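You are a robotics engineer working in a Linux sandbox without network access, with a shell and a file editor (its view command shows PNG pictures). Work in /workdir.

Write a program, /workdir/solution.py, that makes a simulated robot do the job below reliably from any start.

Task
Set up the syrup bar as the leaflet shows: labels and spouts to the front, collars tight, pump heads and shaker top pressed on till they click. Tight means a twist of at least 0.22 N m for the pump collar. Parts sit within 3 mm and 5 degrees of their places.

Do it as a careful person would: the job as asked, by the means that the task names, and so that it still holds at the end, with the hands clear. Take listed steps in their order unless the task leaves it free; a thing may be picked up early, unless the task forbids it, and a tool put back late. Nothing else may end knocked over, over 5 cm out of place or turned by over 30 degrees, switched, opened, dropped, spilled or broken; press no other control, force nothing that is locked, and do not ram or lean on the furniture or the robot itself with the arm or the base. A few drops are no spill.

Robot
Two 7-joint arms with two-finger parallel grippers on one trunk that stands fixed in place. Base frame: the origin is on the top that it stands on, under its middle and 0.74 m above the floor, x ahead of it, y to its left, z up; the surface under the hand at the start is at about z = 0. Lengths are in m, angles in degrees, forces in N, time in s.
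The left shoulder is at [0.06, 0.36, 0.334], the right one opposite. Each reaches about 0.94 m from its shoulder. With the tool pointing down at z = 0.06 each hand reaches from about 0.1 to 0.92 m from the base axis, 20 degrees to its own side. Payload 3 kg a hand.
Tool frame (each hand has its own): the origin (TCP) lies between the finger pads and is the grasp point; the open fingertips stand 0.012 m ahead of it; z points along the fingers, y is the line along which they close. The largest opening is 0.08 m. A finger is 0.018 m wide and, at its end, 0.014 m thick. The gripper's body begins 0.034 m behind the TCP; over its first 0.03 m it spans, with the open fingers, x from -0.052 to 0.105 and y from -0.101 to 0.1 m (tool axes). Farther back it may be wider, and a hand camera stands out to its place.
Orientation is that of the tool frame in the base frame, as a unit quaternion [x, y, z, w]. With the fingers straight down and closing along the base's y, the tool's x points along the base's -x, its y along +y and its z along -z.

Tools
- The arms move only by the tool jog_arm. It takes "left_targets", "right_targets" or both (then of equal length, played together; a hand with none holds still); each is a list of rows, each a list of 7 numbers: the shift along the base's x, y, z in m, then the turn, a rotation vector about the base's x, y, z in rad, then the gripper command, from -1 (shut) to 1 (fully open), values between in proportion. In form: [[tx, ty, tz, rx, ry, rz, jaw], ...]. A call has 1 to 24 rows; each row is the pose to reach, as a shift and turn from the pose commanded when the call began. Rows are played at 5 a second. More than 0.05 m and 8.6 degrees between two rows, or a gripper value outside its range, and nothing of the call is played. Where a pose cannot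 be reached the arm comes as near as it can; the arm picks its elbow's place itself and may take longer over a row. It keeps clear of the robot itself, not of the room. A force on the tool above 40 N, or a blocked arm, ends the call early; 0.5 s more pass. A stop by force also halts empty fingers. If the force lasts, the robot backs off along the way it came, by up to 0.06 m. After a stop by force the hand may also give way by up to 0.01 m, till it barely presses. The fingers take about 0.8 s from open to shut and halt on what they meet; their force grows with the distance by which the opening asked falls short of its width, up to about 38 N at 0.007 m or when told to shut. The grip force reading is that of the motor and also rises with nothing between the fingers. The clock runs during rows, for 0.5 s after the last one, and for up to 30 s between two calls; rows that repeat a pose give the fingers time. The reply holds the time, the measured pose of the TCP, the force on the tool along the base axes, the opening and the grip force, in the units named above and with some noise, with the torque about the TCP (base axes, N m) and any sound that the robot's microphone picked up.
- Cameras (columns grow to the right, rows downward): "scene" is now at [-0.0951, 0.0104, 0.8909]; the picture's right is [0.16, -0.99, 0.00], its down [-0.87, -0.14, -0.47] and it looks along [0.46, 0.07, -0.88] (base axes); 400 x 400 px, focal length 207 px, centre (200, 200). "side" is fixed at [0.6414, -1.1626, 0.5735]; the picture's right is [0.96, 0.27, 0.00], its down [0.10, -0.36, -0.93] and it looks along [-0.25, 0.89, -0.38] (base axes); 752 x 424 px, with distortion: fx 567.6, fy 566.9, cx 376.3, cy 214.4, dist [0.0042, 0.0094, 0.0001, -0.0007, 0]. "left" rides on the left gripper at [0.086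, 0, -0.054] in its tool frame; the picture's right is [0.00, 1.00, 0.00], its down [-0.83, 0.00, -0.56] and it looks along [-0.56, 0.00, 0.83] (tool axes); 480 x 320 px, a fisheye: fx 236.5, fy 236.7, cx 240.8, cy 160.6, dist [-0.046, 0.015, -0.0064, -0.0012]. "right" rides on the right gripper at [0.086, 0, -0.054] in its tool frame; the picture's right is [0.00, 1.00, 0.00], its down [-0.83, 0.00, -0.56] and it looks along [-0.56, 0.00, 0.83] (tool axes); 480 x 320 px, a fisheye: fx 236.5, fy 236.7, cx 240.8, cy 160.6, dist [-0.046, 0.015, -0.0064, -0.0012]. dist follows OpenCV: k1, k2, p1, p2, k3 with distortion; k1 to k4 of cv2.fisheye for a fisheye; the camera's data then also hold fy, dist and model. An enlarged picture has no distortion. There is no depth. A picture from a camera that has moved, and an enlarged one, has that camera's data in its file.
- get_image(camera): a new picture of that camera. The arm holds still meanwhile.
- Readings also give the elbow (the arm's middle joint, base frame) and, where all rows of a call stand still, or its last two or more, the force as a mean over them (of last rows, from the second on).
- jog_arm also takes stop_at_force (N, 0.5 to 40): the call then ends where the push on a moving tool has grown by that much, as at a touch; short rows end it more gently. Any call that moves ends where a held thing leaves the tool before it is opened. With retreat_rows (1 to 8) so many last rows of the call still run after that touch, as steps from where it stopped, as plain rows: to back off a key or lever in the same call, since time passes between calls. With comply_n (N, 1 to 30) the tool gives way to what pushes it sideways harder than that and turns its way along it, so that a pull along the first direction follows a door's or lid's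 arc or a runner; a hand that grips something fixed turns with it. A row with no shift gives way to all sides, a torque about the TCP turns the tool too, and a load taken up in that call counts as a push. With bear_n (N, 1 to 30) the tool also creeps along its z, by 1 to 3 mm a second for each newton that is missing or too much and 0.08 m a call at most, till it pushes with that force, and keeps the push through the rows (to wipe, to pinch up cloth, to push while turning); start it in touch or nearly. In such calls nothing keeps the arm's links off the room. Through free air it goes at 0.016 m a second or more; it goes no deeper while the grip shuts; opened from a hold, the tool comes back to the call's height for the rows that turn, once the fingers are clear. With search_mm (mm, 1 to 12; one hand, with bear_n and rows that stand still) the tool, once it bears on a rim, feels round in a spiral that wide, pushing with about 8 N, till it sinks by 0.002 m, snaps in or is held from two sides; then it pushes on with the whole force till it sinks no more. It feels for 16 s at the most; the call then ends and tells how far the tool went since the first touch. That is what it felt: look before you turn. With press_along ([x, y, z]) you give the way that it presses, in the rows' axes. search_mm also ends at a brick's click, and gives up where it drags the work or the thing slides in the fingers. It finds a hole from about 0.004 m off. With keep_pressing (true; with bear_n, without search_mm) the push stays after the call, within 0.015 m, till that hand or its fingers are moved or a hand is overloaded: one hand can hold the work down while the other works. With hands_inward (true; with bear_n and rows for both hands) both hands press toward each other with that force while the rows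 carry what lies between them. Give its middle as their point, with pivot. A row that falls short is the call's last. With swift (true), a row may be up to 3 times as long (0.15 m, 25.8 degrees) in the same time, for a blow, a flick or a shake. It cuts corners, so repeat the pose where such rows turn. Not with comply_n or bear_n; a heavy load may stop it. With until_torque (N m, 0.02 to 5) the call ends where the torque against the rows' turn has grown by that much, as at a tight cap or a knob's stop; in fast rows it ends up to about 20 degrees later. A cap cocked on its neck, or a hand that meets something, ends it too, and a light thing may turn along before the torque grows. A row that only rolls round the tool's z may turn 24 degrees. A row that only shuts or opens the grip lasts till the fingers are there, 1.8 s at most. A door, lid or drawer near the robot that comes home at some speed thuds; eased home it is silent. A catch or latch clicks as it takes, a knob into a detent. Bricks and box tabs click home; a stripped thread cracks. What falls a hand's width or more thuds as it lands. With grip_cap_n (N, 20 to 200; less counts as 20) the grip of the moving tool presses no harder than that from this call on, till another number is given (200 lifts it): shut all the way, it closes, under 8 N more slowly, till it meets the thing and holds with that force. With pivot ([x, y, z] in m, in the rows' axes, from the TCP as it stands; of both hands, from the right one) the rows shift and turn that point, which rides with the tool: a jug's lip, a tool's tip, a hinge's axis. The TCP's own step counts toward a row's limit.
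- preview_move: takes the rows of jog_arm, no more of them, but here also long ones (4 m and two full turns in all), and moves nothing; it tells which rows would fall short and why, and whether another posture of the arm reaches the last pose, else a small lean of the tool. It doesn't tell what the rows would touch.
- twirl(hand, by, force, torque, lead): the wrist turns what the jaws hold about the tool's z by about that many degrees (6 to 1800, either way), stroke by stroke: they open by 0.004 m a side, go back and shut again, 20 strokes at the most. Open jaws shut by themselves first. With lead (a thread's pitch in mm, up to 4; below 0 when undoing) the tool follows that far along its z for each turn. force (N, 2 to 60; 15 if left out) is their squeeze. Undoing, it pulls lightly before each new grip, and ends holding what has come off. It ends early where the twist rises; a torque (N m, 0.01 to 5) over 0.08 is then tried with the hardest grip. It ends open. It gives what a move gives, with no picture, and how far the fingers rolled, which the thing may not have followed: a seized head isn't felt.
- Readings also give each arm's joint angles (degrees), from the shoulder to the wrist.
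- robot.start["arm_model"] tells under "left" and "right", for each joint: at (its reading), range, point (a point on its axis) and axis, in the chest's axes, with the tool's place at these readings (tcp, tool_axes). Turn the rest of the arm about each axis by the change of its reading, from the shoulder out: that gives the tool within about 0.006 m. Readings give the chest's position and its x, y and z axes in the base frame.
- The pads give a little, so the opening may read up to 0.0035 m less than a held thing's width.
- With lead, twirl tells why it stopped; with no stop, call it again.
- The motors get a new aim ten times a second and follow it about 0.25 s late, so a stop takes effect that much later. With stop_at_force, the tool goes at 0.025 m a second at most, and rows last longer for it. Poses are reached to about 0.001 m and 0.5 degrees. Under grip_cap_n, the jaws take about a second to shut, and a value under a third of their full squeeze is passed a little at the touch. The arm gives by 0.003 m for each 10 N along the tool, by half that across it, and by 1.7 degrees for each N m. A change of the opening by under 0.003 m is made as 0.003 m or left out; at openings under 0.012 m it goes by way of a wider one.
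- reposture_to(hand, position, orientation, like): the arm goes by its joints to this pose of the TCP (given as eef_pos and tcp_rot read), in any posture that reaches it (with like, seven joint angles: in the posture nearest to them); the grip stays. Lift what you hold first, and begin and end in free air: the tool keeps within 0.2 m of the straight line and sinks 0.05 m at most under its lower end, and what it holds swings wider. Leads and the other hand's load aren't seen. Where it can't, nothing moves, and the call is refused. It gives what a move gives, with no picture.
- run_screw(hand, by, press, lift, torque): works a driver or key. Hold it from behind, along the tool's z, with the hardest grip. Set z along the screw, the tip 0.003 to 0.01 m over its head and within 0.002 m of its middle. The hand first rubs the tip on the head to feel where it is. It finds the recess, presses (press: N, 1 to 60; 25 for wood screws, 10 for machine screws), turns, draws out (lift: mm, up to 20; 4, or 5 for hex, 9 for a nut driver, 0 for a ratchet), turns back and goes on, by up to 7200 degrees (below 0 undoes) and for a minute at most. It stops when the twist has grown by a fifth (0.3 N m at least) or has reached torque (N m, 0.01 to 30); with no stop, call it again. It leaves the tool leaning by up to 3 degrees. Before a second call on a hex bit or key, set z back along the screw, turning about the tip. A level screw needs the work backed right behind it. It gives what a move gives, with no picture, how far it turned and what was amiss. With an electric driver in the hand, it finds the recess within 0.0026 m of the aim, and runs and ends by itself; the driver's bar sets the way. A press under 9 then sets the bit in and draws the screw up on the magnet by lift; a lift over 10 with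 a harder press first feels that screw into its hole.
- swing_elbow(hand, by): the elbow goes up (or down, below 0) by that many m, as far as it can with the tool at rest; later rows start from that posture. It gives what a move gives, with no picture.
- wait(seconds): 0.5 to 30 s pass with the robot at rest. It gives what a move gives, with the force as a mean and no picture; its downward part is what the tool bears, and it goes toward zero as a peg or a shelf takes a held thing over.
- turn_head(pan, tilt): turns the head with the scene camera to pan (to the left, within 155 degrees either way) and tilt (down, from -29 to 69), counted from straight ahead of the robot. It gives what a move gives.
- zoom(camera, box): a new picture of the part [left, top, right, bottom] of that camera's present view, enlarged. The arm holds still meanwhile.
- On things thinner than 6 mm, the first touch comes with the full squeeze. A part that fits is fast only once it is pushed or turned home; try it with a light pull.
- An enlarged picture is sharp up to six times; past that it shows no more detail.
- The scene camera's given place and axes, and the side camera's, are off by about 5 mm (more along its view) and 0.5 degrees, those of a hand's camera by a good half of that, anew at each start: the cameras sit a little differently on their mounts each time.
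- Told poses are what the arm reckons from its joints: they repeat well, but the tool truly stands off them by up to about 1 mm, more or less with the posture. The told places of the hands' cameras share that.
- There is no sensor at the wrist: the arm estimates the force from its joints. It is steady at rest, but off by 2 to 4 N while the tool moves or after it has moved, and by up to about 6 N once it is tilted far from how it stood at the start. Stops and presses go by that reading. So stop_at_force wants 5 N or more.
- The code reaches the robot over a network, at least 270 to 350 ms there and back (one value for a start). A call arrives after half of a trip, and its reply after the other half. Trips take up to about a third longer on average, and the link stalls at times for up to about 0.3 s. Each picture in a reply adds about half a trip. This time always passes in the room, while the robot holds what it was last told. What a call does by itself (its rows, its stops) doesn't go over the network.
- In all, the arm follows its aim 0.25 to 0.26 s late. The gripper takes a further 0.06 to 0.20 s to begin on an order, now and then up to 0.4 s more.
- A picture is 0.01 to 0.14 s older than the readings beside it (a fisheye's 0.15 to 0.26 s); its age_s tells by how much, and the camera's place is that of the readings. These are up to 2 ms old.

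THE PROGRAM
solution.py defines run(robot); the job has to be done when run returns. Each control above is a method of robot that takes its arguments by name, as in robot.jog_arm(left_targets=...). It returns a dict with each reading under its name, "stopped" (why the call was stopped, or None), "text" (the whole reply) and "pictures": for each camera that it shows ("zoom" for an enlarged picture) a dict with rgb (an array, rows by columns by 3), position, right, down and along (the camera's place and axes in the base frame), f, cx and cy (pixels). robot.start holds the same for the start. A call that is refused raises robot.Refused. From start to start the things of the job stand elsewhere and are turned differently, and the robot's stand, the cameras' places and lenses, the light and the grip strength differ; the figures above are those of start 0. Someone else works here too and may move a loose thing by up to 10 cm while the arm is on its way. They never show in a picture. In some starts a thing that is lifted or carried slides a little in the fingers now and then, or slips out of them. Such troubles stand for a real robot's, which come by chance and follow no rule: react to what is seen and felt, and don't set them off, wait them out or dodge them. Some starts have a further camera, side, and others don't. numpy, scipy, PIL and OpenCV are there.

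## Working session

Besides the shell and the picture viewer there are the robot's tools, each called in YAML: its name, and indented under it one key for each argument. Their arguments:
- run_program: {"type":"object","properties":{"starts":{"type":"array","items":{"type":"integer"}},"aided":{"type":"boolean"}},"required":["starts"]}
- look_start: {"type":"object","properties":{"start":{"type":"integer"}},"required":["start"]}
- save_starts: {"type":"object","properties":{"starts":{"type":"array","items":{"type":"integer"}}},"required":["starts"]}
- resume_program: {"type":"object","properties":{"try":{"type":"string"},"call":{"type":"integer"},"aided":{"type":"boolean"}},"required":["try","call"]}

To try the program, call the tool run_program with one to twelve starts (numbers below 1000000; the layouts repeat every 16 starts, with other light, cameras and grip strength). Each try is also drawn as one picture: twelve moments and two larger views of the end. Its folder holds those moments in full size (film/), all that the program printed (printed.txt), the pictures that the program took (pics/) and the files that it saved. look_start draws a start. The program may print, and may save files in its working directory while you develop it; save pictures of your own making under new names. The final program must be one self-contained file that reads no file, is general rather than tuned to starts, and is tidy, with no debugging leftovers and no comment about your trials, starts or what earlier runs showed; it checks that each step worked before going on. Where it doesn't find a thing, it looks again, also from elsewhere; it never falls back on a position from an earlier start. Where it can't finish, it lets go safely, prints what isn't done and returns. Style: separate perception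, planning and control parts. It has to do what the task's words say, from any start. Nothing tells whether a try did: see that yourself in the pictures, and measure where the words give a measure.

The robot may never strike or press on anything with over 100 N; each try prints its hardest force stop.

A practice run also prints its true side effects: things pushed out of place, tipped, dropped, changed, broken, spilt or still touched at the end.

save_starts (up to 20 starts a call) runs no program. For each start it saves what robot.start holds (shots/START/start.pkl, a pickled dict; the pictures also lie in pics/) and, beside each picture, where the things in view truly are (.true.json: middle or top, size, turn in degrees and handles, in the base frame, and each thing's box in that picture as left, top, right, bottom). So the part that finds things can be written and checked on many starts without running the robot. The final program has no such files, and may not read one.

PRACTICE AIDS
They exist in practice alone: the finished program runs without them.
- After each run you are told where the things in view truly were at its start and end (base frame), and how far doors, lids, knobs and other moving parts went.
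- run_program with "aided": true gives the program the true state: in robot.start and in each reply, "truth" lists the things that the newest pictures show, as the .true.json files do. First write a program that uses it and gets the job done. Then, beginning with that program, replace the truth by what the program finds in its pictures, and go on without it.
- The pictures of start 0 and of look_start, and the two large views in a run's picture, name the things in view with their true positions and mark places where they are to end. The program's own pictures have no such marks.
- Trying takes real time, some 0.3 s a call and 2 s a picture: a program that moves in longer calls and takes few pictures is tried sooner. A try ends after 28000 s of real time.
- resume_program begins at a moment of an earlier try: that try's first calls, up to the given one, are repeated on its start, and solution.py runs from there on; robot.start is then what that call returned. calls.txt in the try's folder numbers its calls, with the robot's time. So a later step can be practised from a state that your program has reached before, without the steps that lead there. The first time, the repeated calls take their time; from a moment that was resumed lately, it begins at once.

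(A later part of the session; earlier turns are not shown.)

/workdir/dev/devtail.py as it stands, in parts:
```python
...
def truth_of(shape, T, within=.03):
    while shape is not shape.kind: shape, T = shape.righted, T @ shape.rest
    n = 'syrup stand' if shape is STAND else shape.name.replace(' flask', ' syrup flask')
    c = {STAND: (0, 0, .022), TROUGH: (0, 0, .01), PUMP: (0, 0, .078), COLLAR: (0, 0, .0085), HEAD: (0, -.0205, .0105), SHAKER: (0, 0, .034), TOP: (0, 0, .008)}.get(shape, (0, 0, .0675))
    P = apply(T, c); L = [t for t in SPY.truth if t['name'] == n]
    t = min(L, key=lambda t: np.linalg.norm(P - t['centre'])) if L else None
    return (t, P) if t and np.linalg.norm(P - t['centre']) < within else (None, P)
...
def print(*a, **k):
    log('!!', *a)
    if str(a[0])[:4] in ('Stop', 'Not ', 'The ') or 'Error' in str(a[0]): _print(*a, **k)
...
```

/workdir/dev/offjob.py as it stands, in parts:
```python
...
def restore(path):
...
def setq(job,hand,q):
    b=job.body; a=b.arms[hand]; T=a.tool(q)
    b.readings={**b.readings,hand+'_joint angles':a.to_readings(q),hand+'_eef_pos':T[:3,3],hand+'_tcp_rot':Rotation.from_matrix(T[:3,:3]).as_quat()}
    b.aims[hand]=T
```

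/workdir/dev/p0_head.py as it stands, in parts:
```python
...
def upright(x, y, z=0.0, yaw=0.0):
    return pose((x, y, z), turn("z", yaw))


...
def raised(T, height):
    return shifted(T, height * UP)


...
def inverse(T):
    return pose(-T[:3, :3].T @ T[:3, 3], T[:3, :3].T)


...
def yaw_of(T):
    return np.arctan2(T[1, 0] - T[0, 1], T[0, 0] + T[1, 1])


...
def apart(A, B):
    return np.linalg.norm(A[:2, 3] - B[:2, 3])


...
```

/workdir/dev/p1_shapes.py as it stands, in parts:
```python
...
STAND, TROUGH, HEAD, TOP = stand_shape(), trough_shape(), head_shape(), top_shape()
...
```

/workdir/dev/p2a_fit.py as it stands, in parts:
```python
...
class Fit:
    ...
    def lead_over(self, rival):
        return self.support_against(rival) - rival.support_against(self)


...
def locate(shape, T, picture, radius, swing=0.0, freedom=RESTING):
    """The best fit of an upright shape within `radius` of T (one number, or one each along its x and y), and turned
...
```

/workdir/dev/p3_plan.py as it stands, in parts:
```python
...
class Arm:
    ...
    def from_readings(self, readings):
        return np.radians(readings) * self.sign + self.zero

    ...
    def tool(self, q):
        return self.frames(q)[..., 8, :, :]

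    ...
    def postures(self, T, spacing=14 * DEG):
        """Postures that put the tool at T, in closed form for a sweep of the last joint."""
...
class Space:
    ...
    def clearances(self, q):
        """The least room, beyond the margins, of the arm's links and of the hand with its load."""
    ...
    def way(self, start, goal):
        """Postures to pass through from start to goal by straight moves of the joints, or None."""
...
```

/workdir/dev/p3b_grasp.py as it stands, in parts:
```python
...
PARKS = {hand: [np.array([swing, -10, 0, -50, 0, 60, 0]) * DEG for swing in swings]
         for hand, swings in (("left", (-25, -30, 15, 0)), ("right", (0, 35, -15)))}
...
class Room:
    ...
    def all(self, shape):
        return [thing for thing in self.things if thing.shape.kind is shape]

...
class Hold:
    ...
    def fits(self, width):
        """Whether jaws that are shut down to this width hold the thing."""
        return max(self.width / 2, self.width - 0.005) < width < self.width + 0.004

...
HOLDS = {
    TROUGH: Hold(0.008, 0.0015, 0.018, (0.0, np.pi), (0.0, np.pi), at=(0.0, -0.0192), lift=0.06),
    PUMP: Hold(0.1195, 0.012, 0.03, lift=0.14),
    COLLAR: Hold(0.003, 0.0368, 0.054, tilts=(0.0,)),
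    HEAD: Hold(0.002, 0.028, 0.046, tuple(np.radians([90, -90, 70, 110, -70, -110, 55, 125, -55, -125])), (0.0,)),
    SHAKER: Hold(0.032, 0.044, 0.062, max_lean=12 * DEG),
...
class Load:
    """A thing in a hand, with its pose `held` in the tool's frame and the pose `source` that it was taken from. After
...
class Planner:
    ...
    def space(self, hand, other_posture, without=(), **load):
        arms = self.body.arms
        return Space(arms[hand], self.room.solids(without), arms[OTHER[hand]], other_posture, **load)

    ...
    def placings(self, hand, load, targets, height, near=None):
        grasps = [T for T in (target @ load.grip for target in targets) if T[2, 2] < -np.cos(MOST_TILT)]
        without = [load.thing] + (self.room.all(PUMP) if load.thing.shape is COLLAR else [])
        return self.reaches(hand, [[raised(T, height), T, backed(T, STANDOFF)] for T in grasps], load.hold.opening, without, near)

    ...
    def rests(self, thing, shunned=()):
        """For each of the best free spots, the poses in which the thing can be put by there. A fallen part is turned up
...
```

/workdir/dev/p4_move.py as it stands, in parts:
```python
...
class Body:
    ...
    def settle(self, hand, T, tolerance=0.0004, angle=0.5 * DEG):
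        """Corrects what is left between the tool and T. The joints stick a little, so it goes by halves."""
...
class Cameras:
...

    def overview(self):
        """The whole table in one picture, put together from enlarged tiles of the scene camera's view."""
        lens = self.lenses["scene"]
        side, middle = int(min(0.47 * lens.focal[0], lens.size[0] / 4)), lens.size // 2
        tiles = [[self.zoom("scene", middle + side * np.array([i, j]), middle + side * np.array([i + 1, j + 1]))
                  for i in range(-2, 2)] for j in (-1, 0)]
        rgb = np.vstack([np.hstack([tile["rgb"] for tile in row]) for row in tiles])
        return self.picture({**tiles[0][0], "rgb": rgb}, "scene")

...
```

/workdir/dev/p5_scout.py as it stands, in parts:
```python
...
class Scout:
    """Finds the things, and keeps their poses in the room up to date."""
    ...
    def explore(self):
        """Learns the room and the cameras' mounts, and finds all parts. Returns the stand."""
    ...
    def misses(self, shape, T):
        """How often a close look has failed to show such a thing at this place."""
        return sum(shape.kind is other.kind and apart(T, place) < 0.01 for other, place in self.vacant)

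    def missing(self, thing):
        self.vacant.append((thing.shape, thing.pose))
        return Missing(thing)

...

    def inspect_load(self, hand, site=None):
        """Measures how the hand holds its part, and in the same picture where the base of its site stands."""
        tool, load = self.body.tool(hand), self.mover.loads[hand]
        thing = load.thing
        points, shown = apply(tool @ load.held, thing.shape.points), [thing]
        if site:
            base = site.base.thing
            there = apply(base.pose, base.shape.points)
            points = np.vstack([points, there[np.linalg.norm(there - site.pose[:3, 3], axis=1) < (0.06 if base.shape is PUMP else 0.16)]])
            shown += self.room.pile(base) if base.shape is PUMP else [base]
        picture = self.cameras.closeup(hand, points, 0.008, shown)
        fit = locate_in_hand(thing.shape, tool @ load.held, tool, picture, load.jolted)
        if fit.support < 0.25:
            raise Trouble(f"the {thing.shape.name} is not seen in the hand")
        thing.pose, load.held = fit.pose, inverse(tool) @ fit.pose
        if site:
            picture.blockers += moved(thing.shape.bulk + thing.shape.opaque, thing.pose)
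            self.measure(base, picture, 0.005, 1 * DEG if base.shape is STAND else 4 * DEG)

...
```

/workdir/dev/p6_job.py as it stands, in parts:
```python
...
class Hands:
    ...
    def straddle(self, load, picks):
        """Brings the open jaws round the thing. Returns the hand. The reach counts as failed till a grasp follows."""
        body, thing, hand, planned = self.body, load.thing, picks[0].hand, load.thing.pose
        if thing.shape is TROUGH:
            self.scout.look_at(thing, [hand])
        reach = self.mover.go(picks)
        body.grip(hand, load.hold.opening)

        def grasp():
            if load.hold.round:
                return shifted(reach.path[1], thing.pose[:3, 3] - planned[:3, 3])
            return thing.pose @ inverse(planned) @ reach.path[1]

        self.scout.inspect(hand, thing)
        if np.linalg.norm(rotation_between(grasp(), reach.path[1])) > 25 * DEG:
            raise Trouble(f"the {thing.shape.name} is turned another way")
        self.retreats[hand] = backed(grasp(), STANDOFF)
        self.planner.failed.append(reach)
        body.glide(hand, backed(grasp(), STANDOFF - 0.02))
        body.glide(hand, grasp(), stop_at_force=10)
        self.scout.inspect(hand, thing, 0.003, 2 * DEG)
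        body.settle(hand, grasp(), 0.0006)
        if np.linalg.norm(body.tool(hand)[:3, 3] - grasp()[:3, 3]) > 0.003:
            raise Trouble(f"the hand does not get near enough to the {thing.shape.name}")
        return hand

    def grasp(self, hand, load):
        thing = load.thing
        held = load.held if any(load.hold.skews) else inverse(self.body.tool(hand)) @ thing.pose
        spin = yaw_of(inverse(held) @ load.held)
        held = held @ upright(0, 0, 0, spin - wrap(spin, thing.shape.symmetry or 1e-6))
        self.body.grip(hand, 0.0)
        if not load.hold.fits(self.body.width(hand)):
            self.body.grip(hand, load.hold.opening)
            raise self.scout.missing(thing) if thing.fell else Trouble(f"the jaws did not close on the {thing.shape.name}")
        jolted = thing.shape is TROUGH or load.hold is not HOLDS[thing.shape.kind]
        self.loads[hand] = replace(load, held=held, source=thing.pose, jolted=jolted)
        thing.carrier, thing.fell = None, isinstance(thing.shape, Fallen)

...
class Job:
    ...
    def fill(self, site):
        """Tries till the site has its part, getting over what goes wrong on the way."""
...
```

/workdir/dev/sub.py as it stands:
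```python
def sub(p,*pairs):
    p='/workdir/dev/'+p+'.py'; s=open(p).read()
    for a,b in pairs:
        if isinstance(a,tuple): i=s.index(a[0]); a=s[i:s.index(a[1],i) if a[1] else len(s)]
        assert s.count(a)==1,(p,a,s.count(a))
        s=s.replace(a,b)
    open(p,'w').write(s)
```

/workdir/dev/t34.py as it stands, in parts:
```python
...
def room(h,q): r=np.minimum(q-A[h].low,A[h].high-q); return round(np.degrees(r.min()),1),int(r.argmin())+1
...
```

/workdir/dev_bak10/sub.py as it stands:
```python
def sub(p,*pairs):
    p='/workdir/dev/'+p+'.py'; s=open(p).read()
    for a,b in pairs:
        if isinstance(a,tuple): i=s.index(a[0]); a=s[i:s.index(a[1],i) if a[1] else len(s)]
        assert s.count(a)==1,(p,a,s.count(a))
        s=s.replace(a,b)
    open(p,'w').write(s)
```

```bash
cd /workdir; sed -n 150,310p dev/p3_plan.py; sed -n 112,160p dev/p1_shapes.py; cat dev/offjob.py
```

```text
        self.arm, self.solids, self.max_lean = arm, list(solids), max_lean
        self.table = np.vstack([ARM_BALLS, HAND_BALLS, fingers, fingers * [1, 1, -1, 1, 1], np.reshape(load, (-1, 5))])
        self.radii = self.table[:, 4]
        self.margins = np.zeros(len(self.table))
        self.margins[:len(ARM_BALLS) + len(HAND_BALLS)] = HAND_MARGIN
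        self.margins[:len(ARM_BALLS)] = ARM_MARGIN
        self.moving = np.arange(len(self.table)) >= SHOULDER_BALLS
        self.feet = np.array([apply(base, ARM_BALLS[0, 1:4]) for base in (arm.base, other_arm.base)])
        other = np.vstack([ARM_BALLS, HAND_BALLS[::3], [(8, 0, y, -0.012, 0.03) for y in (-0.04, 0.04)]])
        self.other_centres, self.other_radii = other_arm.balls(other_q, other), self._guarded(other, 0.026)

    @staticmethod
    def _guarded(table, margin=0.02):
        """The radii within which the robot does not let its moving parts come near these balls."""
        return table[:, 4] + np.where((table[:, 0] <= 1) & (np.abs(table[:, 2]) < 0.01), 0.023, margin)

    def clearances(self, q):
        """The least room, beyond the margins, of the arm's links and of the hand with its load."""
        centres = self.arm.balls(q, self.table).astype(np.float32)
        links = self.table[:, 0]
        room = distances(self.solids, centres).min(-1) - self.margins
        robot = np.minimum(distances(HEAD_POST, centres).min(-1) - POST_MARGIN, self._gaps(centres, self.other_centres, self.other_radii))
        for near, far in ((links <= 1, links >= 5), (links == 2, links >= 5), (links == 3, links >= 8)):
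            gaps = self._gaps(centres[..., far, :], centres[..., near, :], self._guarded(self.table[near]))
            robot[..., far] = np.minimum(robot[..., far], gaps)
        room = np.minimum(room, robot) - self.radii
        return room[..., self.moving & (links < 7)].min(-1), room[..., links >= 7].min(-1)

    @staticmethod
    def _gaps(points, centres, radii):
        squares = ((points ** 2).sum(-1)[..., None] + (centres ** 2).sum(-1)[..., None, :]
                   - 2 * points @ np.swapaxes(centres, -1, -2))
        return (np.sqrt(np.maximum(squares, 0)) - radii).min(-1)

    def rate(self, q, poses):
        """A cost for each start posture of going straight through `poses`; infinite where it can't."""
        trail, keeps_up = self.arm.follow(q, poses)
        joints = self.arm.joint_room(trail).min(0)
        cost = np.full(len(q), np.inf)
        ok = np.flatnonzero(keeps_up & (joints > JOINT_MARGIN) & (trail[..., 3].max(0) < STRETCHED))
        if len(ok):
            trail = trail[:, ok]
            links, hand = (room.min(0) for room in self.clearances(trail))
            agility = np.linalg.svd(self.arm.jacobian(self.arm.frames(trail[[0, -1]])), compute_uv=False)[..., -1].min(0)
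            feet = (self._gaps(self.arm.balls(trail, HAND_BALLS), self.feet, ARM_BALLS[0, 4]) - HAND_BALLS[:, 4]).min((0, 2))
            value = (250 * np.clip(0.036 - feet, 0, 1)
                     + 3 * np.clip(1 - links / 0.06, 0, 1) ** 2 + 2 * np.clip(1 - hand / 0.02, 0, 1) ** 2
                     + 3 * np.clip(1 - joints[ok] / (25 * DEG), 0, 1) ** 2 + 3 * np.clip(1 - agility / 0.1, 0, 1) ** 2
                     + 0.25 * (((trail[0] - EASY_POSTURE) * [0.6, 0.7, 1, 0.3, 1.2, 0.5, 0.5]) ** 2).sum(-1))
            cost[ok] = np.where((links > 0) & (hand > 0) & (agility > 0.025), value, np.inf)
        return cost

    def allows(self, q, poses):
        return bool(np.isfinite(self.rate(q[None], poses)[0]))

    def best_postures(self, poses, near=None):
        """(cost, start posture) for going straight through `poses`, the best first."""
        q = self.arm.postures(poses[0])
        if len(q):
            q = q[np.minimum(*self.clearances(q)) > 0]
        if not len(q):
            return []
        cost = self.rate(q, poses)
        if near is not None:
            cost = cost + 0.15 * np.abs(q - near).max(-1)
        return [(cost[i], q[i]) for i in np.argsort(cost) if np.isfinite(cost[i])]

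    def leg_is_free(self, start, goal, margin):
        """Whether a straight move of the joints is clear and keeps the tool near its line and its lean."""
        t = np.linspace(0, 1, int(np.abs(goal - start).max() / (2.5 * DEG)) + 3)[:, None]
        q = start + t * (goal - start)
        tools = self.arm.tool(q)
        points = tools[:, :3, 3]
        line = unit(points[-1] - points[0])
        along = np.clip((points - points[0]) @ line, 0, np.linalg.norm(points[-1] - points[0]))
        gravity = tools[:, 2, :3]
        if (np.linalg.norm(points - points[0] - along[:, None] * line, axis=1).max() > 0.15
                or points[:, 2].min() < min(points[0, 2], points[-1, 2]) - 0.035
                or (gravity @ gravity[0]).min() < np.cos(self.max_lean)):
            return False
        ramp = np.minimum(t, 1 - t)[:, 0] * np.abs(goal - start).max() / (20 * DEG)
        for room, wanted, gain in zip(self.clearances(q), (0.015, margin), (0.008, margin)):
            at_ends = np.where(t[:, 0] < 0.5, room[0], room[-1])
            if (room < np.minimum(wanted, at_ends - 0.002 + gain * ramp)).any():
                return False
        return True

    def _above(self, q):
        """The posture q, and those that a free move straight up from it leads to."""
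        found = [q]
        for rise in (0.06, 0.13, 0.2):
            T = self.arm.tool(q)
            trail, keeps_up = self.arm.follow(q[None], [T, raised(T, rise)])
            if keeps_up[0] and self.arm.joint_room(trail[-1, 0]) > JOINT_MARGIN and self.leg_is_free(q, trail[-1, 0], 0.0):
                found.append(trail[-1, 0])
        return found

    def _milestones(self, start, goal, count, spread):
        """Postures in free air about the line from start to goal, with the wrist bent so that a load stays upright."""
        chance = np.random.default_rng(count)
        t = np.clip(chance.uniform(-0.1, 1.1, (count, 1)), 0, 1)
        q = start + t * (goal - start) + chance.normal(0, spread, (count, 7)) * chance.uniform(0.2, 1, (count, 1)) / JOINT_WEIGHTS ** 0.5
        up = unit(np.hstack([1 - t, t]) @ self.arm.tool(np.array([start, goal]))[:, 2, :3])
        for _ in range(5):
            frames = self.arm.frames(q)
            error = np.cross((frames[:, 8, :3, :3] @ up[..., None])[..., 0], UP)
            q[:, 4:6] += np.clip((np.linalg.pinv(np.swapaxes(frames[:, 5:7, :2, 2], 1, 2)) @ error[:, :2, None])[..., 0], -0.5, 0.5)
        q = q[(np.linalg.norm(error, axis=1) < 0.02) & (self.arm.joint_room(q) > JOINT_MARGIN)]
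        links, hand = self.clearances(q)
        return q[(links > 0.02) & (hand > NARROW_BERTH + 0.005)]

    def _route(self, nodes):
        """The shortest free chain of near postures from the first node to the second, or None."""
        lengths, others = cKDTree(nodes * JOINT_WEIGHTS).query(nodes * JOINT_WEIGHTS, min(16, len(nodes)))
        crowding = 1 + 2 * np.clip(1 - np.minimum(*self.clearances(nodes)) / 0.06, 0, 1)
        graph = csr_matrix(((lengths * crowding[:, None] + 1e-6).ravel(), others.ravel(), np.arange(len(nodes) + 1) * others.shape[1]))
        graph, checked = graph.maximum(graph.T), set()
        for _ in range(120):
            costs, after = dijkstra(graph, indices=1, return_predecessors=True)
            if costs[0] > 1e5:
                return None
            chain = [0]
            while chain[-1] != 1:
                chain.append(after[chain[-1]])
            legs = set(zip(chain, chain[1:])) - checked
            blocked = [(i, j) for i, j in legs if not self.leg_is_free(nodes[i], nodes[j], NARROW_BERTH)]
            if not blocked:
                return nodes[chain]
            checked |= legs
            for i, j in blocked:
                graph[i, j] = graph[j, i] = 1e6
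        return None

    def _straightened(self, chain):
        way, here = [], 0
        while here < len(chain) - 1:
            here = next((k for k in range(len(chain) - 1, here + 1, -1) if self.leg_is_free(chain[here], chain[k], WIDE_BERTH)), here + 1)
            way.append(chain[here])
        return way

    def way(self, start, goal):
        """Postures to pass through from start to goal by straight moves of the joints, or None."""
        if self.leg_is_free(start, goal, WIDE_BERTH):
            return [goal]
        starts, goals = self._above(start), self._above(goal)
        for i, j in sorted(np.ndindex(len(starts), len(goals)), key=sum)[1:]:
            if self.leg_is_free(starts[i], goals[j], WIDE_BERTH):
                return [starts[i]] * (i > 0) + [goals[j]] + [goal] * (j > 0)
        for count, spread in ((600, 0.4), (3000, 0.7)):
            milestones = self._milestones(starts[-1], goals[-1], count, spread)
            chain = self._route(np.vstack([start, goal, *starts[1:], *goals[1:], milestones]))
            if chain is not None:
                return self._straightened(chain)
        return None


def arm_shadow(arm, q, last_link=8):
    """Solids that stand for the arm, up to a link, where it hides things from a camera."""
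    table = np.vstack([ARM_BALLS, HAND_BALLS[::2]])
    table = table[table[:, 0] <= last_link]
    return [cylinder(radius, span(centre[2], 0.6 * radius), *centre[:2]) for centre, radius in zip(arm.balls(q, table), table[:, 4])]
    return replace(shape, lid=shape.points[:, 2].max(), symmetry=2 * np.pi * (shape.kind is HEAD))


FLOOR_Z = 0.016
POCKET_X, POCKET_Y = (-0.152, -0.076, 0.0, 0.076), 0.0255
RING_X, TROUGH_X, TROUGH_Y = 0.152, -0.038, -0.0335


def stand_shape():
    plate = span(0, 0.1948), span(0, 0.0623)
    rim, bed = (span(TROUGH_X, 0.15), span(TROUGH_Y, 0.025)), (span(TROUGH_X, 0.146), span(TROUGH_Y, 0.021))
    creases = rectangle(*plate, FLOOR_Z - 0.0003, 0.005, 0.003) + rectangle(*plate, 0.0003, 0.005, 0.003)
    creases += rectangle(*rim, 0.022, 0.008) + rectangle(*bed, 0.022, 0.008) + rectangle(*bed, FLOOR_Z, 0.008)
    creases += [circle(0.0276, 0.036, 36, RING_X, POCKET_Y), circle(0.0247, 0.036, 36, RING_X, POCKET_Y),
                circle(0.0276, FLOOR_Z, 24, RING_X, POCKET_Y)]
    opaque = [box(*plate, (0.001, FLOOR_Z - 0.001)), cylinder(0.0276, (0.01, 0.036), RING_X, POCKET_Y)] + walls(*rim, (0.01, 0.022), 0.004)
    for x in POCKET_X:
        for half, z, spacing in ((0.031, 0.044, 0.005), (0.028, 0.044, 0.005), (0.031, FLOOR_Z, 0.008), (0.026, FLOOR_Z, 0.008)):
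            creases += rectangle(span(x, half), span(POCKET_Y, half), z, spacing)
        opaque += walls(span(x, 0.031), span(POCKET_Y, 0.031), (0.01, 0.044), 0.003)
    bulk = [box(*plate, (0, 0.022)), box((-0.183, 0.107), span(POCKET_Y, 0.031), (0, 0.044)),
            cylinder(0.028, (0, 0.036), RING_X, POCKET_Y)]
    return Shape("stand", creases, opaque, bulk, lid=FLOOR_Z, symmetry=2 * np.pi)


def flask_shape(name):
    top, foot, core = span(0, 0.0245), span(0, 0.025), span(0, 0.0232)
    creases = rectangle(top, top, 0.103, 0.002, 0.004) + rectangle(foot, foot, 0.001, 0.004, 0.005)
    creases += [circle(0.014, 0.1343, 20), circle(0.0107, 0.134, 14), circle(0.023, 0.1028, 28)]
    barrels = [(0.014, 0.117, 0.134, 0, 0)] + [(0.005, 0.004, 0.098, x, y) for x in span(0, 0.02) for y in span(0, 0.02)]
    opaque = [box(core, core, (0.001, 0.103)), cylinder(0.0135, (0.1, 0.133))]
    return Shape(name, creases, opaque, [box(top, top, (0, 0.103)), cylinder(0.015, (0.1, 0.135))], barrels, 0.103, np.pi / 2)


def round_shape(name, steps, rings, lid):
    """A turned part from its steps (radius, z0, z1) and its visible rings (radius, z)."""
    solids = [cylinder(radius, (z0, z1)) for radius, z0, z1 in steps]
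    creases = [circle(radius, z, int(16 + 1800 * radius)) for radius, z in rings]
    return Shape(name, creases, solids, solids, [(*step, 0, 0) for step in steps], lid)


def stacked(lower, upper, height):
    """The shape of one turned part with another on it."""
    lift = upright(0, 0, height)
    return replace(lower, creases=lower.creases + [rows + [0, 0, height, 0, 0, 0] for rows in upper.creases],
                   opaque=lower.opaque + moved(upper.opaque, lift),
                   barrels=lower.barrels + [np.add(barrel, (0, height, height, 0, 0)) for barrel in upper.barrels])


# offline job from a checkpoint
import pickle,time,sys
def log(*a): print(*a)
exec(''.join(open('/workdir/dev/'+p+'.py').read() for p in ['p0_head','p1_shapes','p2a_fit','p2b_find','p3_plan','p3b_grasp','p4_move','p5_scout','p6_job']))
np.set_printoptions(precision=3,suppress=True,linewidth=200)
def key(s): return s.name if s is s.kind else f'{s.name}#{FALLEN[s.kind].index(s)}'
_SHAPES = {key(s): s for s in [STAND, TROUGH, HEAD, TOP, RACK, LEAFLET, PUMP, COLLAR, SHAKER] + FLASKS + sum(FALLEN.values(), [])}
_SHAPES['x'] = Shape('x', HEAD.creases, HEAD.opaque, HEAD.bulk)
def restore(path):
    d = pickle.load(open(path, 'rb'))
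    class R: start=d['start']
    job = Job(R); job.body.readings = dict(d['last']); job.body.jaws = d['jaws']; job.body.aims = d['aims']; job.room.area = d['area']; job.scout.cameras.mounts = d['mounts']; job.scout.unseen = d['unseen']
    for t in d['things']:
        job.room.things.append(Thing(_SHAPES[t['shape']], t['pose'])); vars(job.room.things[-1]).update({k: v for k, v in t.items() if k != 'shape'})
    th = job.room.things; job.sites = leaflet_steps(job.room.all(STAND)[0])
    for t in th: t.carrier = None if t.carrier is None else th[t.carrier]
    k = len(th) - d['lost']; job.room.things, job.room.lost = th[:k], th[k:]
    for s, i in zip(job.sites, d['sites']): s.thing = None if i is None else th[i]
    job.mover.loads.update({h: l and Load(th[l[0]], Hold(**l[1]), l[2]) for h, l in d['loads'].items()})
    return job
def setq(job,hand,q):
    b=job.body; a=b.arms[hand]; T=a.tool(q)
    b.readings={**b.readings,hand+'_joint angles':a.to_readings(q),hand+'_eef_pos':T[:3,3],hand+'_tcp_rot':Rotation.from_matrix(T[:3,:3]).as_quat()}
    b.aims[hand]=T
```

```bash
cd /workdir; cat dev/devtail.py; cat dev/build.py; cat dev/smoke.py
```

```text
# ---- development logger ----
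import time as _time, pickle as _pickle, traceback as _tb
_LOG = open('log.txt', 'w'); _T0 = _time.time(); _PICS = []; _FITS = []
np.set_printoptions(precision=2, suppress=True, linewidth=250)
def log(*a): _LOG.write(" ".join(map(str, a)) + "\n"); _LOG.flush()
class _Spy:
    def __init__(s, robot): s.robot = robot; s.start = robot.start; s.Refused = robot.Refused; s.n = 0; s.last = robot.start; s.truth = []; s.known = {}
    def __getattr__(s, name):
        def call(**k):
            s.n += 1
            kk = {a: (round(b, 3) if isinstance(b, float) else b) for a, b in k.items() if a not in ('left_targets', 'right_targets', 'position', 'orientation', 'like', 'hand')}
            try: r = getattr(s.robot, name)(**k)
            except s.robot.Refused as e:
                log(f'#{s.n}', name, kk, 'REFUSED', e, k.get('hand'), np.round(k.get('position', 0), 3).tolist(), np.round(k.get('like', 0), 1).tolist()); s.n -= 1; raise
            if 'truth' in r:
                s.truth = r['truth']
                for t in s.truth:
                    old = s.known.setdefault(t['name'], [])
                    if not any(np.linalg.norm(np.subtract(t['centre'], c)) < .008 for c in old):
                        if s.n > 30 and (t['foot_top_z'][0] < .012 or t['tilt'] > 15): log(f'   #{s.n} TRUTH new place', t['name'], t['centre'], t['yaw'], t['tilt'])
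                        old.append(t['centre'])
            if name in ('zoom', 'get_image'):
                pic = list(r['pictures'].values())[0]
                _PICS.append(dict(n=s.n, camera=k['camera'], kind=name, position=pic['position'], cx=pic['cx'], truth=r.get('truth'),
                                  **{a: s.last[a] for a in ('left_eef_pos', 'left_tcp_rot', 'right_eef_pos', 'right_tcp_rot', 'left_width', 'right_width')}))
                log(f'#{s.n}', name, kk); return r
            if 'left_eef_pos' in r: s.last = r
            h = s.h = 'left' if 'left_targets' in k or k.get('hand') == 'left' else 'right' if name != 'wait' else getattr(s, '__dict__').get('h', 'left')
            extra = [l for l in r['text'].split('\n') if not l.startswith(('left_', 'right_', 'chest', 'head pan', 'time_s', 'left joints', 'right joints', 'stops so far'))]
            rows = k.get(h + '_targets')
            log(f'#{s.n}', name, kk or '', h[0], (f'd={(np.array(rows[-1][:3]) * 1000).round(1)}{f" r{np.degrees(np.linalg.norm(rows[-1][3:6])):.1f}" if np.linalg.norm(rows[-1][3:6]) > .01 else ""} j={rows[-1][6]:.2f} n={len(rows)}' if rows else ''), 't', r.get('time_s'), 'p', r.get(h + '_eef_pos'), 'F', r.get(h + '_ft_force'), 'T', r.get(h + '_ft_torque'),
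                'w', r.get(h + '_width'), r.get(h + '_grip_force'), f"q {r.get(h + '_joint angles')} dq {np.abs(np.array(r.get(h + '_joint angles')) - k['like']).max():.0f}" if name == 'reposture_to' else '', ' | '.join(extra))
            return r
        return call
def key(s): return s.name if s is s.kind else f'{s.name}#{FALLEN[s.kind].index(s) if s in FALLEN[s.kind] else 0}'
def truth_of(shape, T, within=.03):
    while shape is not shape.kind: shape, T = shape.righted, T @ shape.rest
    n = 'syrup stand' if shape is STAND else shape.name.replace(' flask', ' syrup flask')
    c = {STAND: (0, 0, .022), TROUGH: (0, 0, .01), PUMP: (0, 0, .078), COLLAR: (0, 0, .0085), HEAD: (0, -.0205, .0105), SHAKER: (0, 0, .034), TOP: (0, 0, .008)}.get(shape, (0, 0, .0675))
    P = apply(T, c); L = [t for t in SPY.truth if t['name'] == n]
    t = min(L, key=lambda t: np.linalg.norm(P - t['centre'])) if L else None
    return (t, P) if t and np.linalg.norm(P - t['centre']) < within else (None, P)
def truth_error(shape, T):
    t, P = truth_of(shape, T)
    return f"ERR {((P - t['centre']) * 1000).round(1)} yaw {np.degrees(wrap(yaw_of(T) - t['yaw'] * DEG, shape.symmetry or 1e-6)):.1f} tilt {np.degrees(lean_of(T)):.1f}/{t['tilt']}" if t else ''
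def _record(kind, shape, T, picture, fit, **more):
    _FITS.append(dict(kind=kind, n=SPY.n, shape=key(shape), T=T, camera=picture.camera, eye=picture.pose, blockers=[(b.frame, b.half, b.radius) for b in picture.blockers],
                      fit=fit.pose, support=fit.support, truth=truth_of(shape, T)[0], **more))
_in_hand, _locate, _calibrate, _measure, _fill = locate_in_hand, locate, calibrate, Scout.measure, Job.fill
def locate_in_hand(shape, T, tool, picture, *a):
    fit = _in_hand(shape, T, tool, picture, *a); change = inverse(tool) @ fit.pose @ inverse(T) @ tool
    _record('hand', shape, T, picture, fit, tool=tool)
    log(f'   #{SPY.n} in hand', round(fit.support, 2), len(fit.sure), (change[:3, 3] * 1000).round(1), np.degrees(Rotation.from_matrix(change[:3, :3]).as_rotvec()).round(1), truth_error(shape, fit.pose), '| before', truth_error(shape, T))
    return fit
_relocate = relocate
def relocate(*a):
    global _LAST
    _LAST = _relocate(*a); return _LAST
def calibrate(shape, pictures, *a, **k):
    fit, mount = _calibrate(shape, pictures, *a, **k)
    log('   calibrated', pictures[0].camera, truth_error(shape, fit)); return fit, mount
def _logged_measure(self, thing, picture, *a, **k):
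    T = thing.pose
    try: return _measure(self, thing, picture, *a, **k)
    finally:
        fit = _LAST; _record('rest', thing.shape, T, picture, fit, args=a, looks=self.looks_of(thing) is not thing.shape, placed=thing.placed)
        log(f'   #{SPY.n} measure', key(thing.shape), round(fit.support, 2), len(fit.sure), 'moved', ((fit.pose[:3, 3] - T[:3, 3]) * 1000).round(1), round(np.degrees(wrap(yaw_of(fit.pose) - yaw_of(T))), 1), truth_error(thing.shape, fit.pose))
def _logged_fill(self, site, *a):
    global JOB; JOB = self
    log('==', site.name); checkpoint(self)
    if site is self.sites[0]: show_room(self.room)
    r = _fill(self, site, *a)
    log('   done', site.name, [(t['name'][:11], t['centre'], t['yaw'], t['tilt']) for t in SPY.truth if np.linalg.norm(t['centre'][:2] - site.pose[:2, 3]) < .03 and 'stand' not in t['name']]); return r
_print = print
def print(*a, **k):
    log('!!', *a)
    if str(a[0])[:4] in ('Stop', 'Not ', 'The ') or 'Error' in str(a[0]): _print(*a, **k)
_add = Room.add
def _logged_add(self, shape, T):
    log(f'   #{SPY.n} found', key(shape), (T[:3, 3] * 1000).round(), truth_error(shape, T)); return _add(self, shape, T)
Scout.measure, Job.fill, Room.add = _logged_measure, _logged_fill, _logged_add
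def show_room(room):
    log('area', room.area.tolist())
    for t in room.things: log('  ', t.shape.name, t.pose[:3, 3] * 1000, round(np.degrees(yaw_of(t.pose))), {k: round(float(v), 2) for k, v in t.signs.items()} or '', truth_error(t.shape, t.pose))
_run = run if 'run' in globals() else None
def run(robot):
    global SPY, _START
    SPY = _Spy(robot); _START = dict(robot.start)
    try:
        (globals().get('experiment') or _run)(SPY)
        if 'JOB' in globals():
            uv = JOB.scout.cameras.picture(SPY.get_image(camera='scene')['pictures']['scene'], 'scene').project(JOB.room.all(STAND)[0].pose[:3, 3] + .1 * UP)
            cv2.imwrite('end.png', JOB.scout.cameras.zoom('scene', uv - 52, uv + 52)['rgb'][..., ::-1]); _pickle.dump(SPY.truth, open('end.pkl', 'wb'))
    except Exception:
        log(_tb.format_exc()); print(_tb.format_exc()[-200:])
    finally:
        log('REAL', round(_time.time() - _T0), 'cpu', round(_time.process_time())); _pickle.dump(_PICS, open('pics.pkl', 'wb')); _pickle.dump(_FITS, open('fits.pkl', 'wb'))
_SHAPES = {key(s): s for s in [STAND, TROUGH, HEAD, TOP, RACK, LEAFLET, PUMP, COLLAR, SHAKER] + FLASKS + sum(FALLEN.values(), [])}
_SHAPES['x'] = Shape('x', HEAD.creases, HEAD.opaque, HEAD.bulk)
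def checkpoint(job, tag=''):
    th = job.room.things + job.room.lost; ix = lambda t: None if t is None else th.index(t)
    d = dict(things=[{**vars(t), 'shape': key(t.shape), 'carrier': ix(t.carrier)} for t in th], lost=len(job.room.lost), area=job.room.area, sites=[ix(s.thing) for s in job.sites], done=[s.done for s in job.sites], fast=[s.fast for s in job.sites], mounts=job.scout.cameras.mounts,
             jaws=job.body.jaws, aims=job.body.aims, loads={h: l and (ix(l.thing), vars(l.hold), l.held) for h, l in job.mover.loads.items()}, unseen=job.scout.unseen, start=_START, last={k: v for k, v in job.body.readings.items() if k != 'pictures'})
    _pickle.dump(d, open(f'cp_{SPY.n}.pkl', 'wb')); log('CHECKPOINT', SPY.n, tag, 'cpu', round(_time.process_time()), 'real', round(_time.time() - _T0))
def restore(robot, path):
    global _START
    d = _pickle.load(open(path, 'rb')); robot.start = _START = d['start']; robot.n = int(path.split('_')[-1][:-4]); robot.last = d['last']
    job = Job(robot); job.body.readings = d['last']; job.body.jaws = d['jaws']; job.body.aims = d['aims']; job.room.area = d['area']; job.scout.cameras.mounts = d['mounts']; job.scout.unseen = d['unseen']
    for t in d['things']:
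        job.room.things.append(Thing(_SHAPES[t['shape']], t['pose'])); vars(job.room.things[-1]).update({k: v for k, v in t.items() if k != 'shape'})
    th = job.room.things; job.sites = leaflet_steps(job.room.all(STAND)[0])
    for t in th: t.carrier = None if t.carrier is None else th[t.carrier]
    k = len(th) - d['lost']; job.room.things, job.room.lost = th[:k], th[k:]
    for s, i, k in zip(job.sites, d['sites'], d['done']): s.thing, s.done = None if i is None else th[i], k
    for s, k in zip(job.sites, d.get('fast', d['done'])): s.fast = k
    job.mover.loads.update({h: l and Load(th[l[0]], Hold(**l[1]), l[2], th[l[0]].pose) for h, l in d['loads'].items()})
    return job
import sys
# usage: build.py final | build.py part1 part2 ... (dev build with logger)
P='/workdir/dev/'
ALL=['p0_head','p1_shapes','p2a_fit','p2b_find','p3_plan','p3b_grasp','p4_move','p5_scout','p6_job']
args=sys.argv[1:]
if args==['final']: parts=ALL
elif args and args[0]=='dev': parts=ALL+['devtail']+args[1:]
else: parts=args
open('/workdir/solution.py','w').write(''.join(open(P+p+'.py').read() for p in parts))
# offline smoke test of solution.py: a fake robot that refuses everything
import pickle,os,sys,tempfile
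os.chdir(tempfile.mkdtemp()); g={}; exec(compile(open('/workdir/solution.py').read(),'solution.py','exec'),g)
class R:
    start=pickle.load(open('/workdir/shots/0/start.pkl','rb'))
    class Refused(Exception): pass
    def __getattr__(s,n):
        def f(**k): raise R.Refused('no')
        return f
g['run'](R())
if os.path.exists('log.txt'): print(open('log.txt').read()[-300:])
```

```bash
cd /workdir; export OMP_NUM_THREADS=1 OPENBLAS_NUM_THREADS=1; cat > /tmp/t149.py <<'E'
exec(open('/workdir/dev/offjob.py').read())
job=restore('/workdir/runs/036_start149/cp_39.pkl')
F=pickle.load(open('/workdir/runs/036_start149/fits.pkl','rb'))
for f in F: print(f['kind'],f['n'],f['shape'],f['fit'][:3,3])
tr=job.room.all(TROUGH)[0]
src=[f for f in F if f['n']==49][0]['fit']; src=upright(*src[:2,3],0,yaw_of(src))
h=[f for f in F if f['n']==72 and f['kind']=='hand'][0]
held=inverse(h['tool'])@h['fit']
print(held)
a=job.body.arms['left']
q=a.from_readings([49.0, 19.1, 6.7, 135.6, -16.7, 39.1, -19.6])
setq(job,'left',q); setq(job,'right',PARKS['right'][0])
load=Load(tr,HOLDS[TROUGH],held,src); job.mover.loads['left']=load; tr.pose=h['fit']
print(len(list(job.planner.rests(tr))))
R=job.planner.placings('left',load,[src],0.06); print(len(R),[r.cost for r in R])
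T=src@load.grip
print(T)
sp=job.planner.space('left',PARKS['right'][0],[tr],opening=load.hold.opening)
for P in (raised(T,.06),T):
    qs=a.postures(P); print(len(qs),[c.max() for c in sp.clearances(qs)])
for r in R: print(job.mover.space('left').way(q,r.posture))
E
python3 /tmp/t149.py
```

```text
rest 43 drip trough [0.507 0.028 0.   ]
rest 46 drip trough [0.508 0.028 0.   ]
rest 49 drip trough [ 0.51   0.028 -0.   ]
hand 58 drip trough [ 0.345 -0.013  0.052]
rest 58 stand [ 0.379 -0.049  0.   ]
hand 61 drip trough [ 0.345 -0.012  0.027]
rest 61 stand [ 0.38  -0.049  0.   ]
hand 69 drip trough [ 0.349 -0.01   0.048]
rest 69 stand [ 0.378 -0.049  0.   ]
hand 72 drip trough [ 0.344 -0.011  0.026]
rest 72 stand [ 0.378 -0.049  0.   ]
[[-0.965 -0.001  0.262 -0.005]
 [-0.002  1.    -0.003  0.018]
 [-0.262 -0.003 -0.965  0.02 ]
 [ 0.     0.     0.     1.   ]]
0
0 []
[[-0.175 -0.984 -0.044  0.528]
 [-0.949  0.18  -0.258  0.025]
 [ 0.262 -0.003 -0.965  0.021]
 [ 0.     0.     0.     1.   ]]
26 [np.float64(0.10809622538089751), np.float64(0.011816295564174649)]
25 [np.float64(0.07808647882938384), np.float64(-0.018193452849984172)]
```

```bash
cd /workdir
cat > /tmp/e.py <<'E'
exec(open('/workdir/dev/sub.py').read())
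sub('p4_move',('def overview(self):','def overview(self, without=()):'),('"rgb": rgb}, "scene")','"rgb": rgb}, "scene", without)'))
sub('p6_job',('source=thing.pose, jolted','source=self.body.tool(hand) @ held, jolted'),
 ('''        body.settle(hand, grasp(), 0.0006)
''','''        if thing.shape is TROUGH:
            self.scout.check_ends(thing)
        body.settle(hand, grasp(), 0.0006)
'''))
sub('p5_scout',('''    def inspect_load(self''','''    def check_ends(self, trough):
        """Looks with the head's camera whether the trough has been moved along its length: a hand at its wall sees neither end."""
        picture = self.cameras.overview([trough])
        fit, kept = (locate(TROUGH, trough.pose, picture, (length, 0.004)) for length in (0.11, 0.004))
        if fit.lead_over(kept) > 0.15 and apart(fit.pose, trough.pose) > 0.006 and not self.misses(TROUGH, trough.pose):
            raise self.missing(trough)

    def inspect_load(self'''))
E
python3 /tmp/e.py
cat > dev/x14.py <<'E'

def experiment(robot):
    job = Job(robot); job.explore()
    def ends(self, trough):
        picture = self.cameras.overview([trough])
        _pickle.dump(dict(rgb=picture.rgb, pose=picture.pose, focal=picture.focal, centre=picture.centre, blockers=[(b.frame, b.half, b.radius) for b in picture.blockers], T=trough.pose, truth=truth_of(TROUGH, trough.pose, .12)[0]), open(f'ends_{SPY.n}.pkl', 'wb'))
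        _ends(self, trough)
    _ends, Scout.check_ends = Scout.check_ends, ends
    job.fill(job.sites[0])
E
python3 dev/build.py dev x14; python3 dev/smoke.py
```

```text
ouble("the table could not be surveyed")
Trouble: the table could not be surveyed

!! Job(robot); job.explore()
                      ~~~~~~~~~~~^^
  File "solution.py", line 2436, in explore
    raise Trouble("the table could not be surveyed")
Trouble: the table could not be surveyed

REAL 0 cpu 1
```

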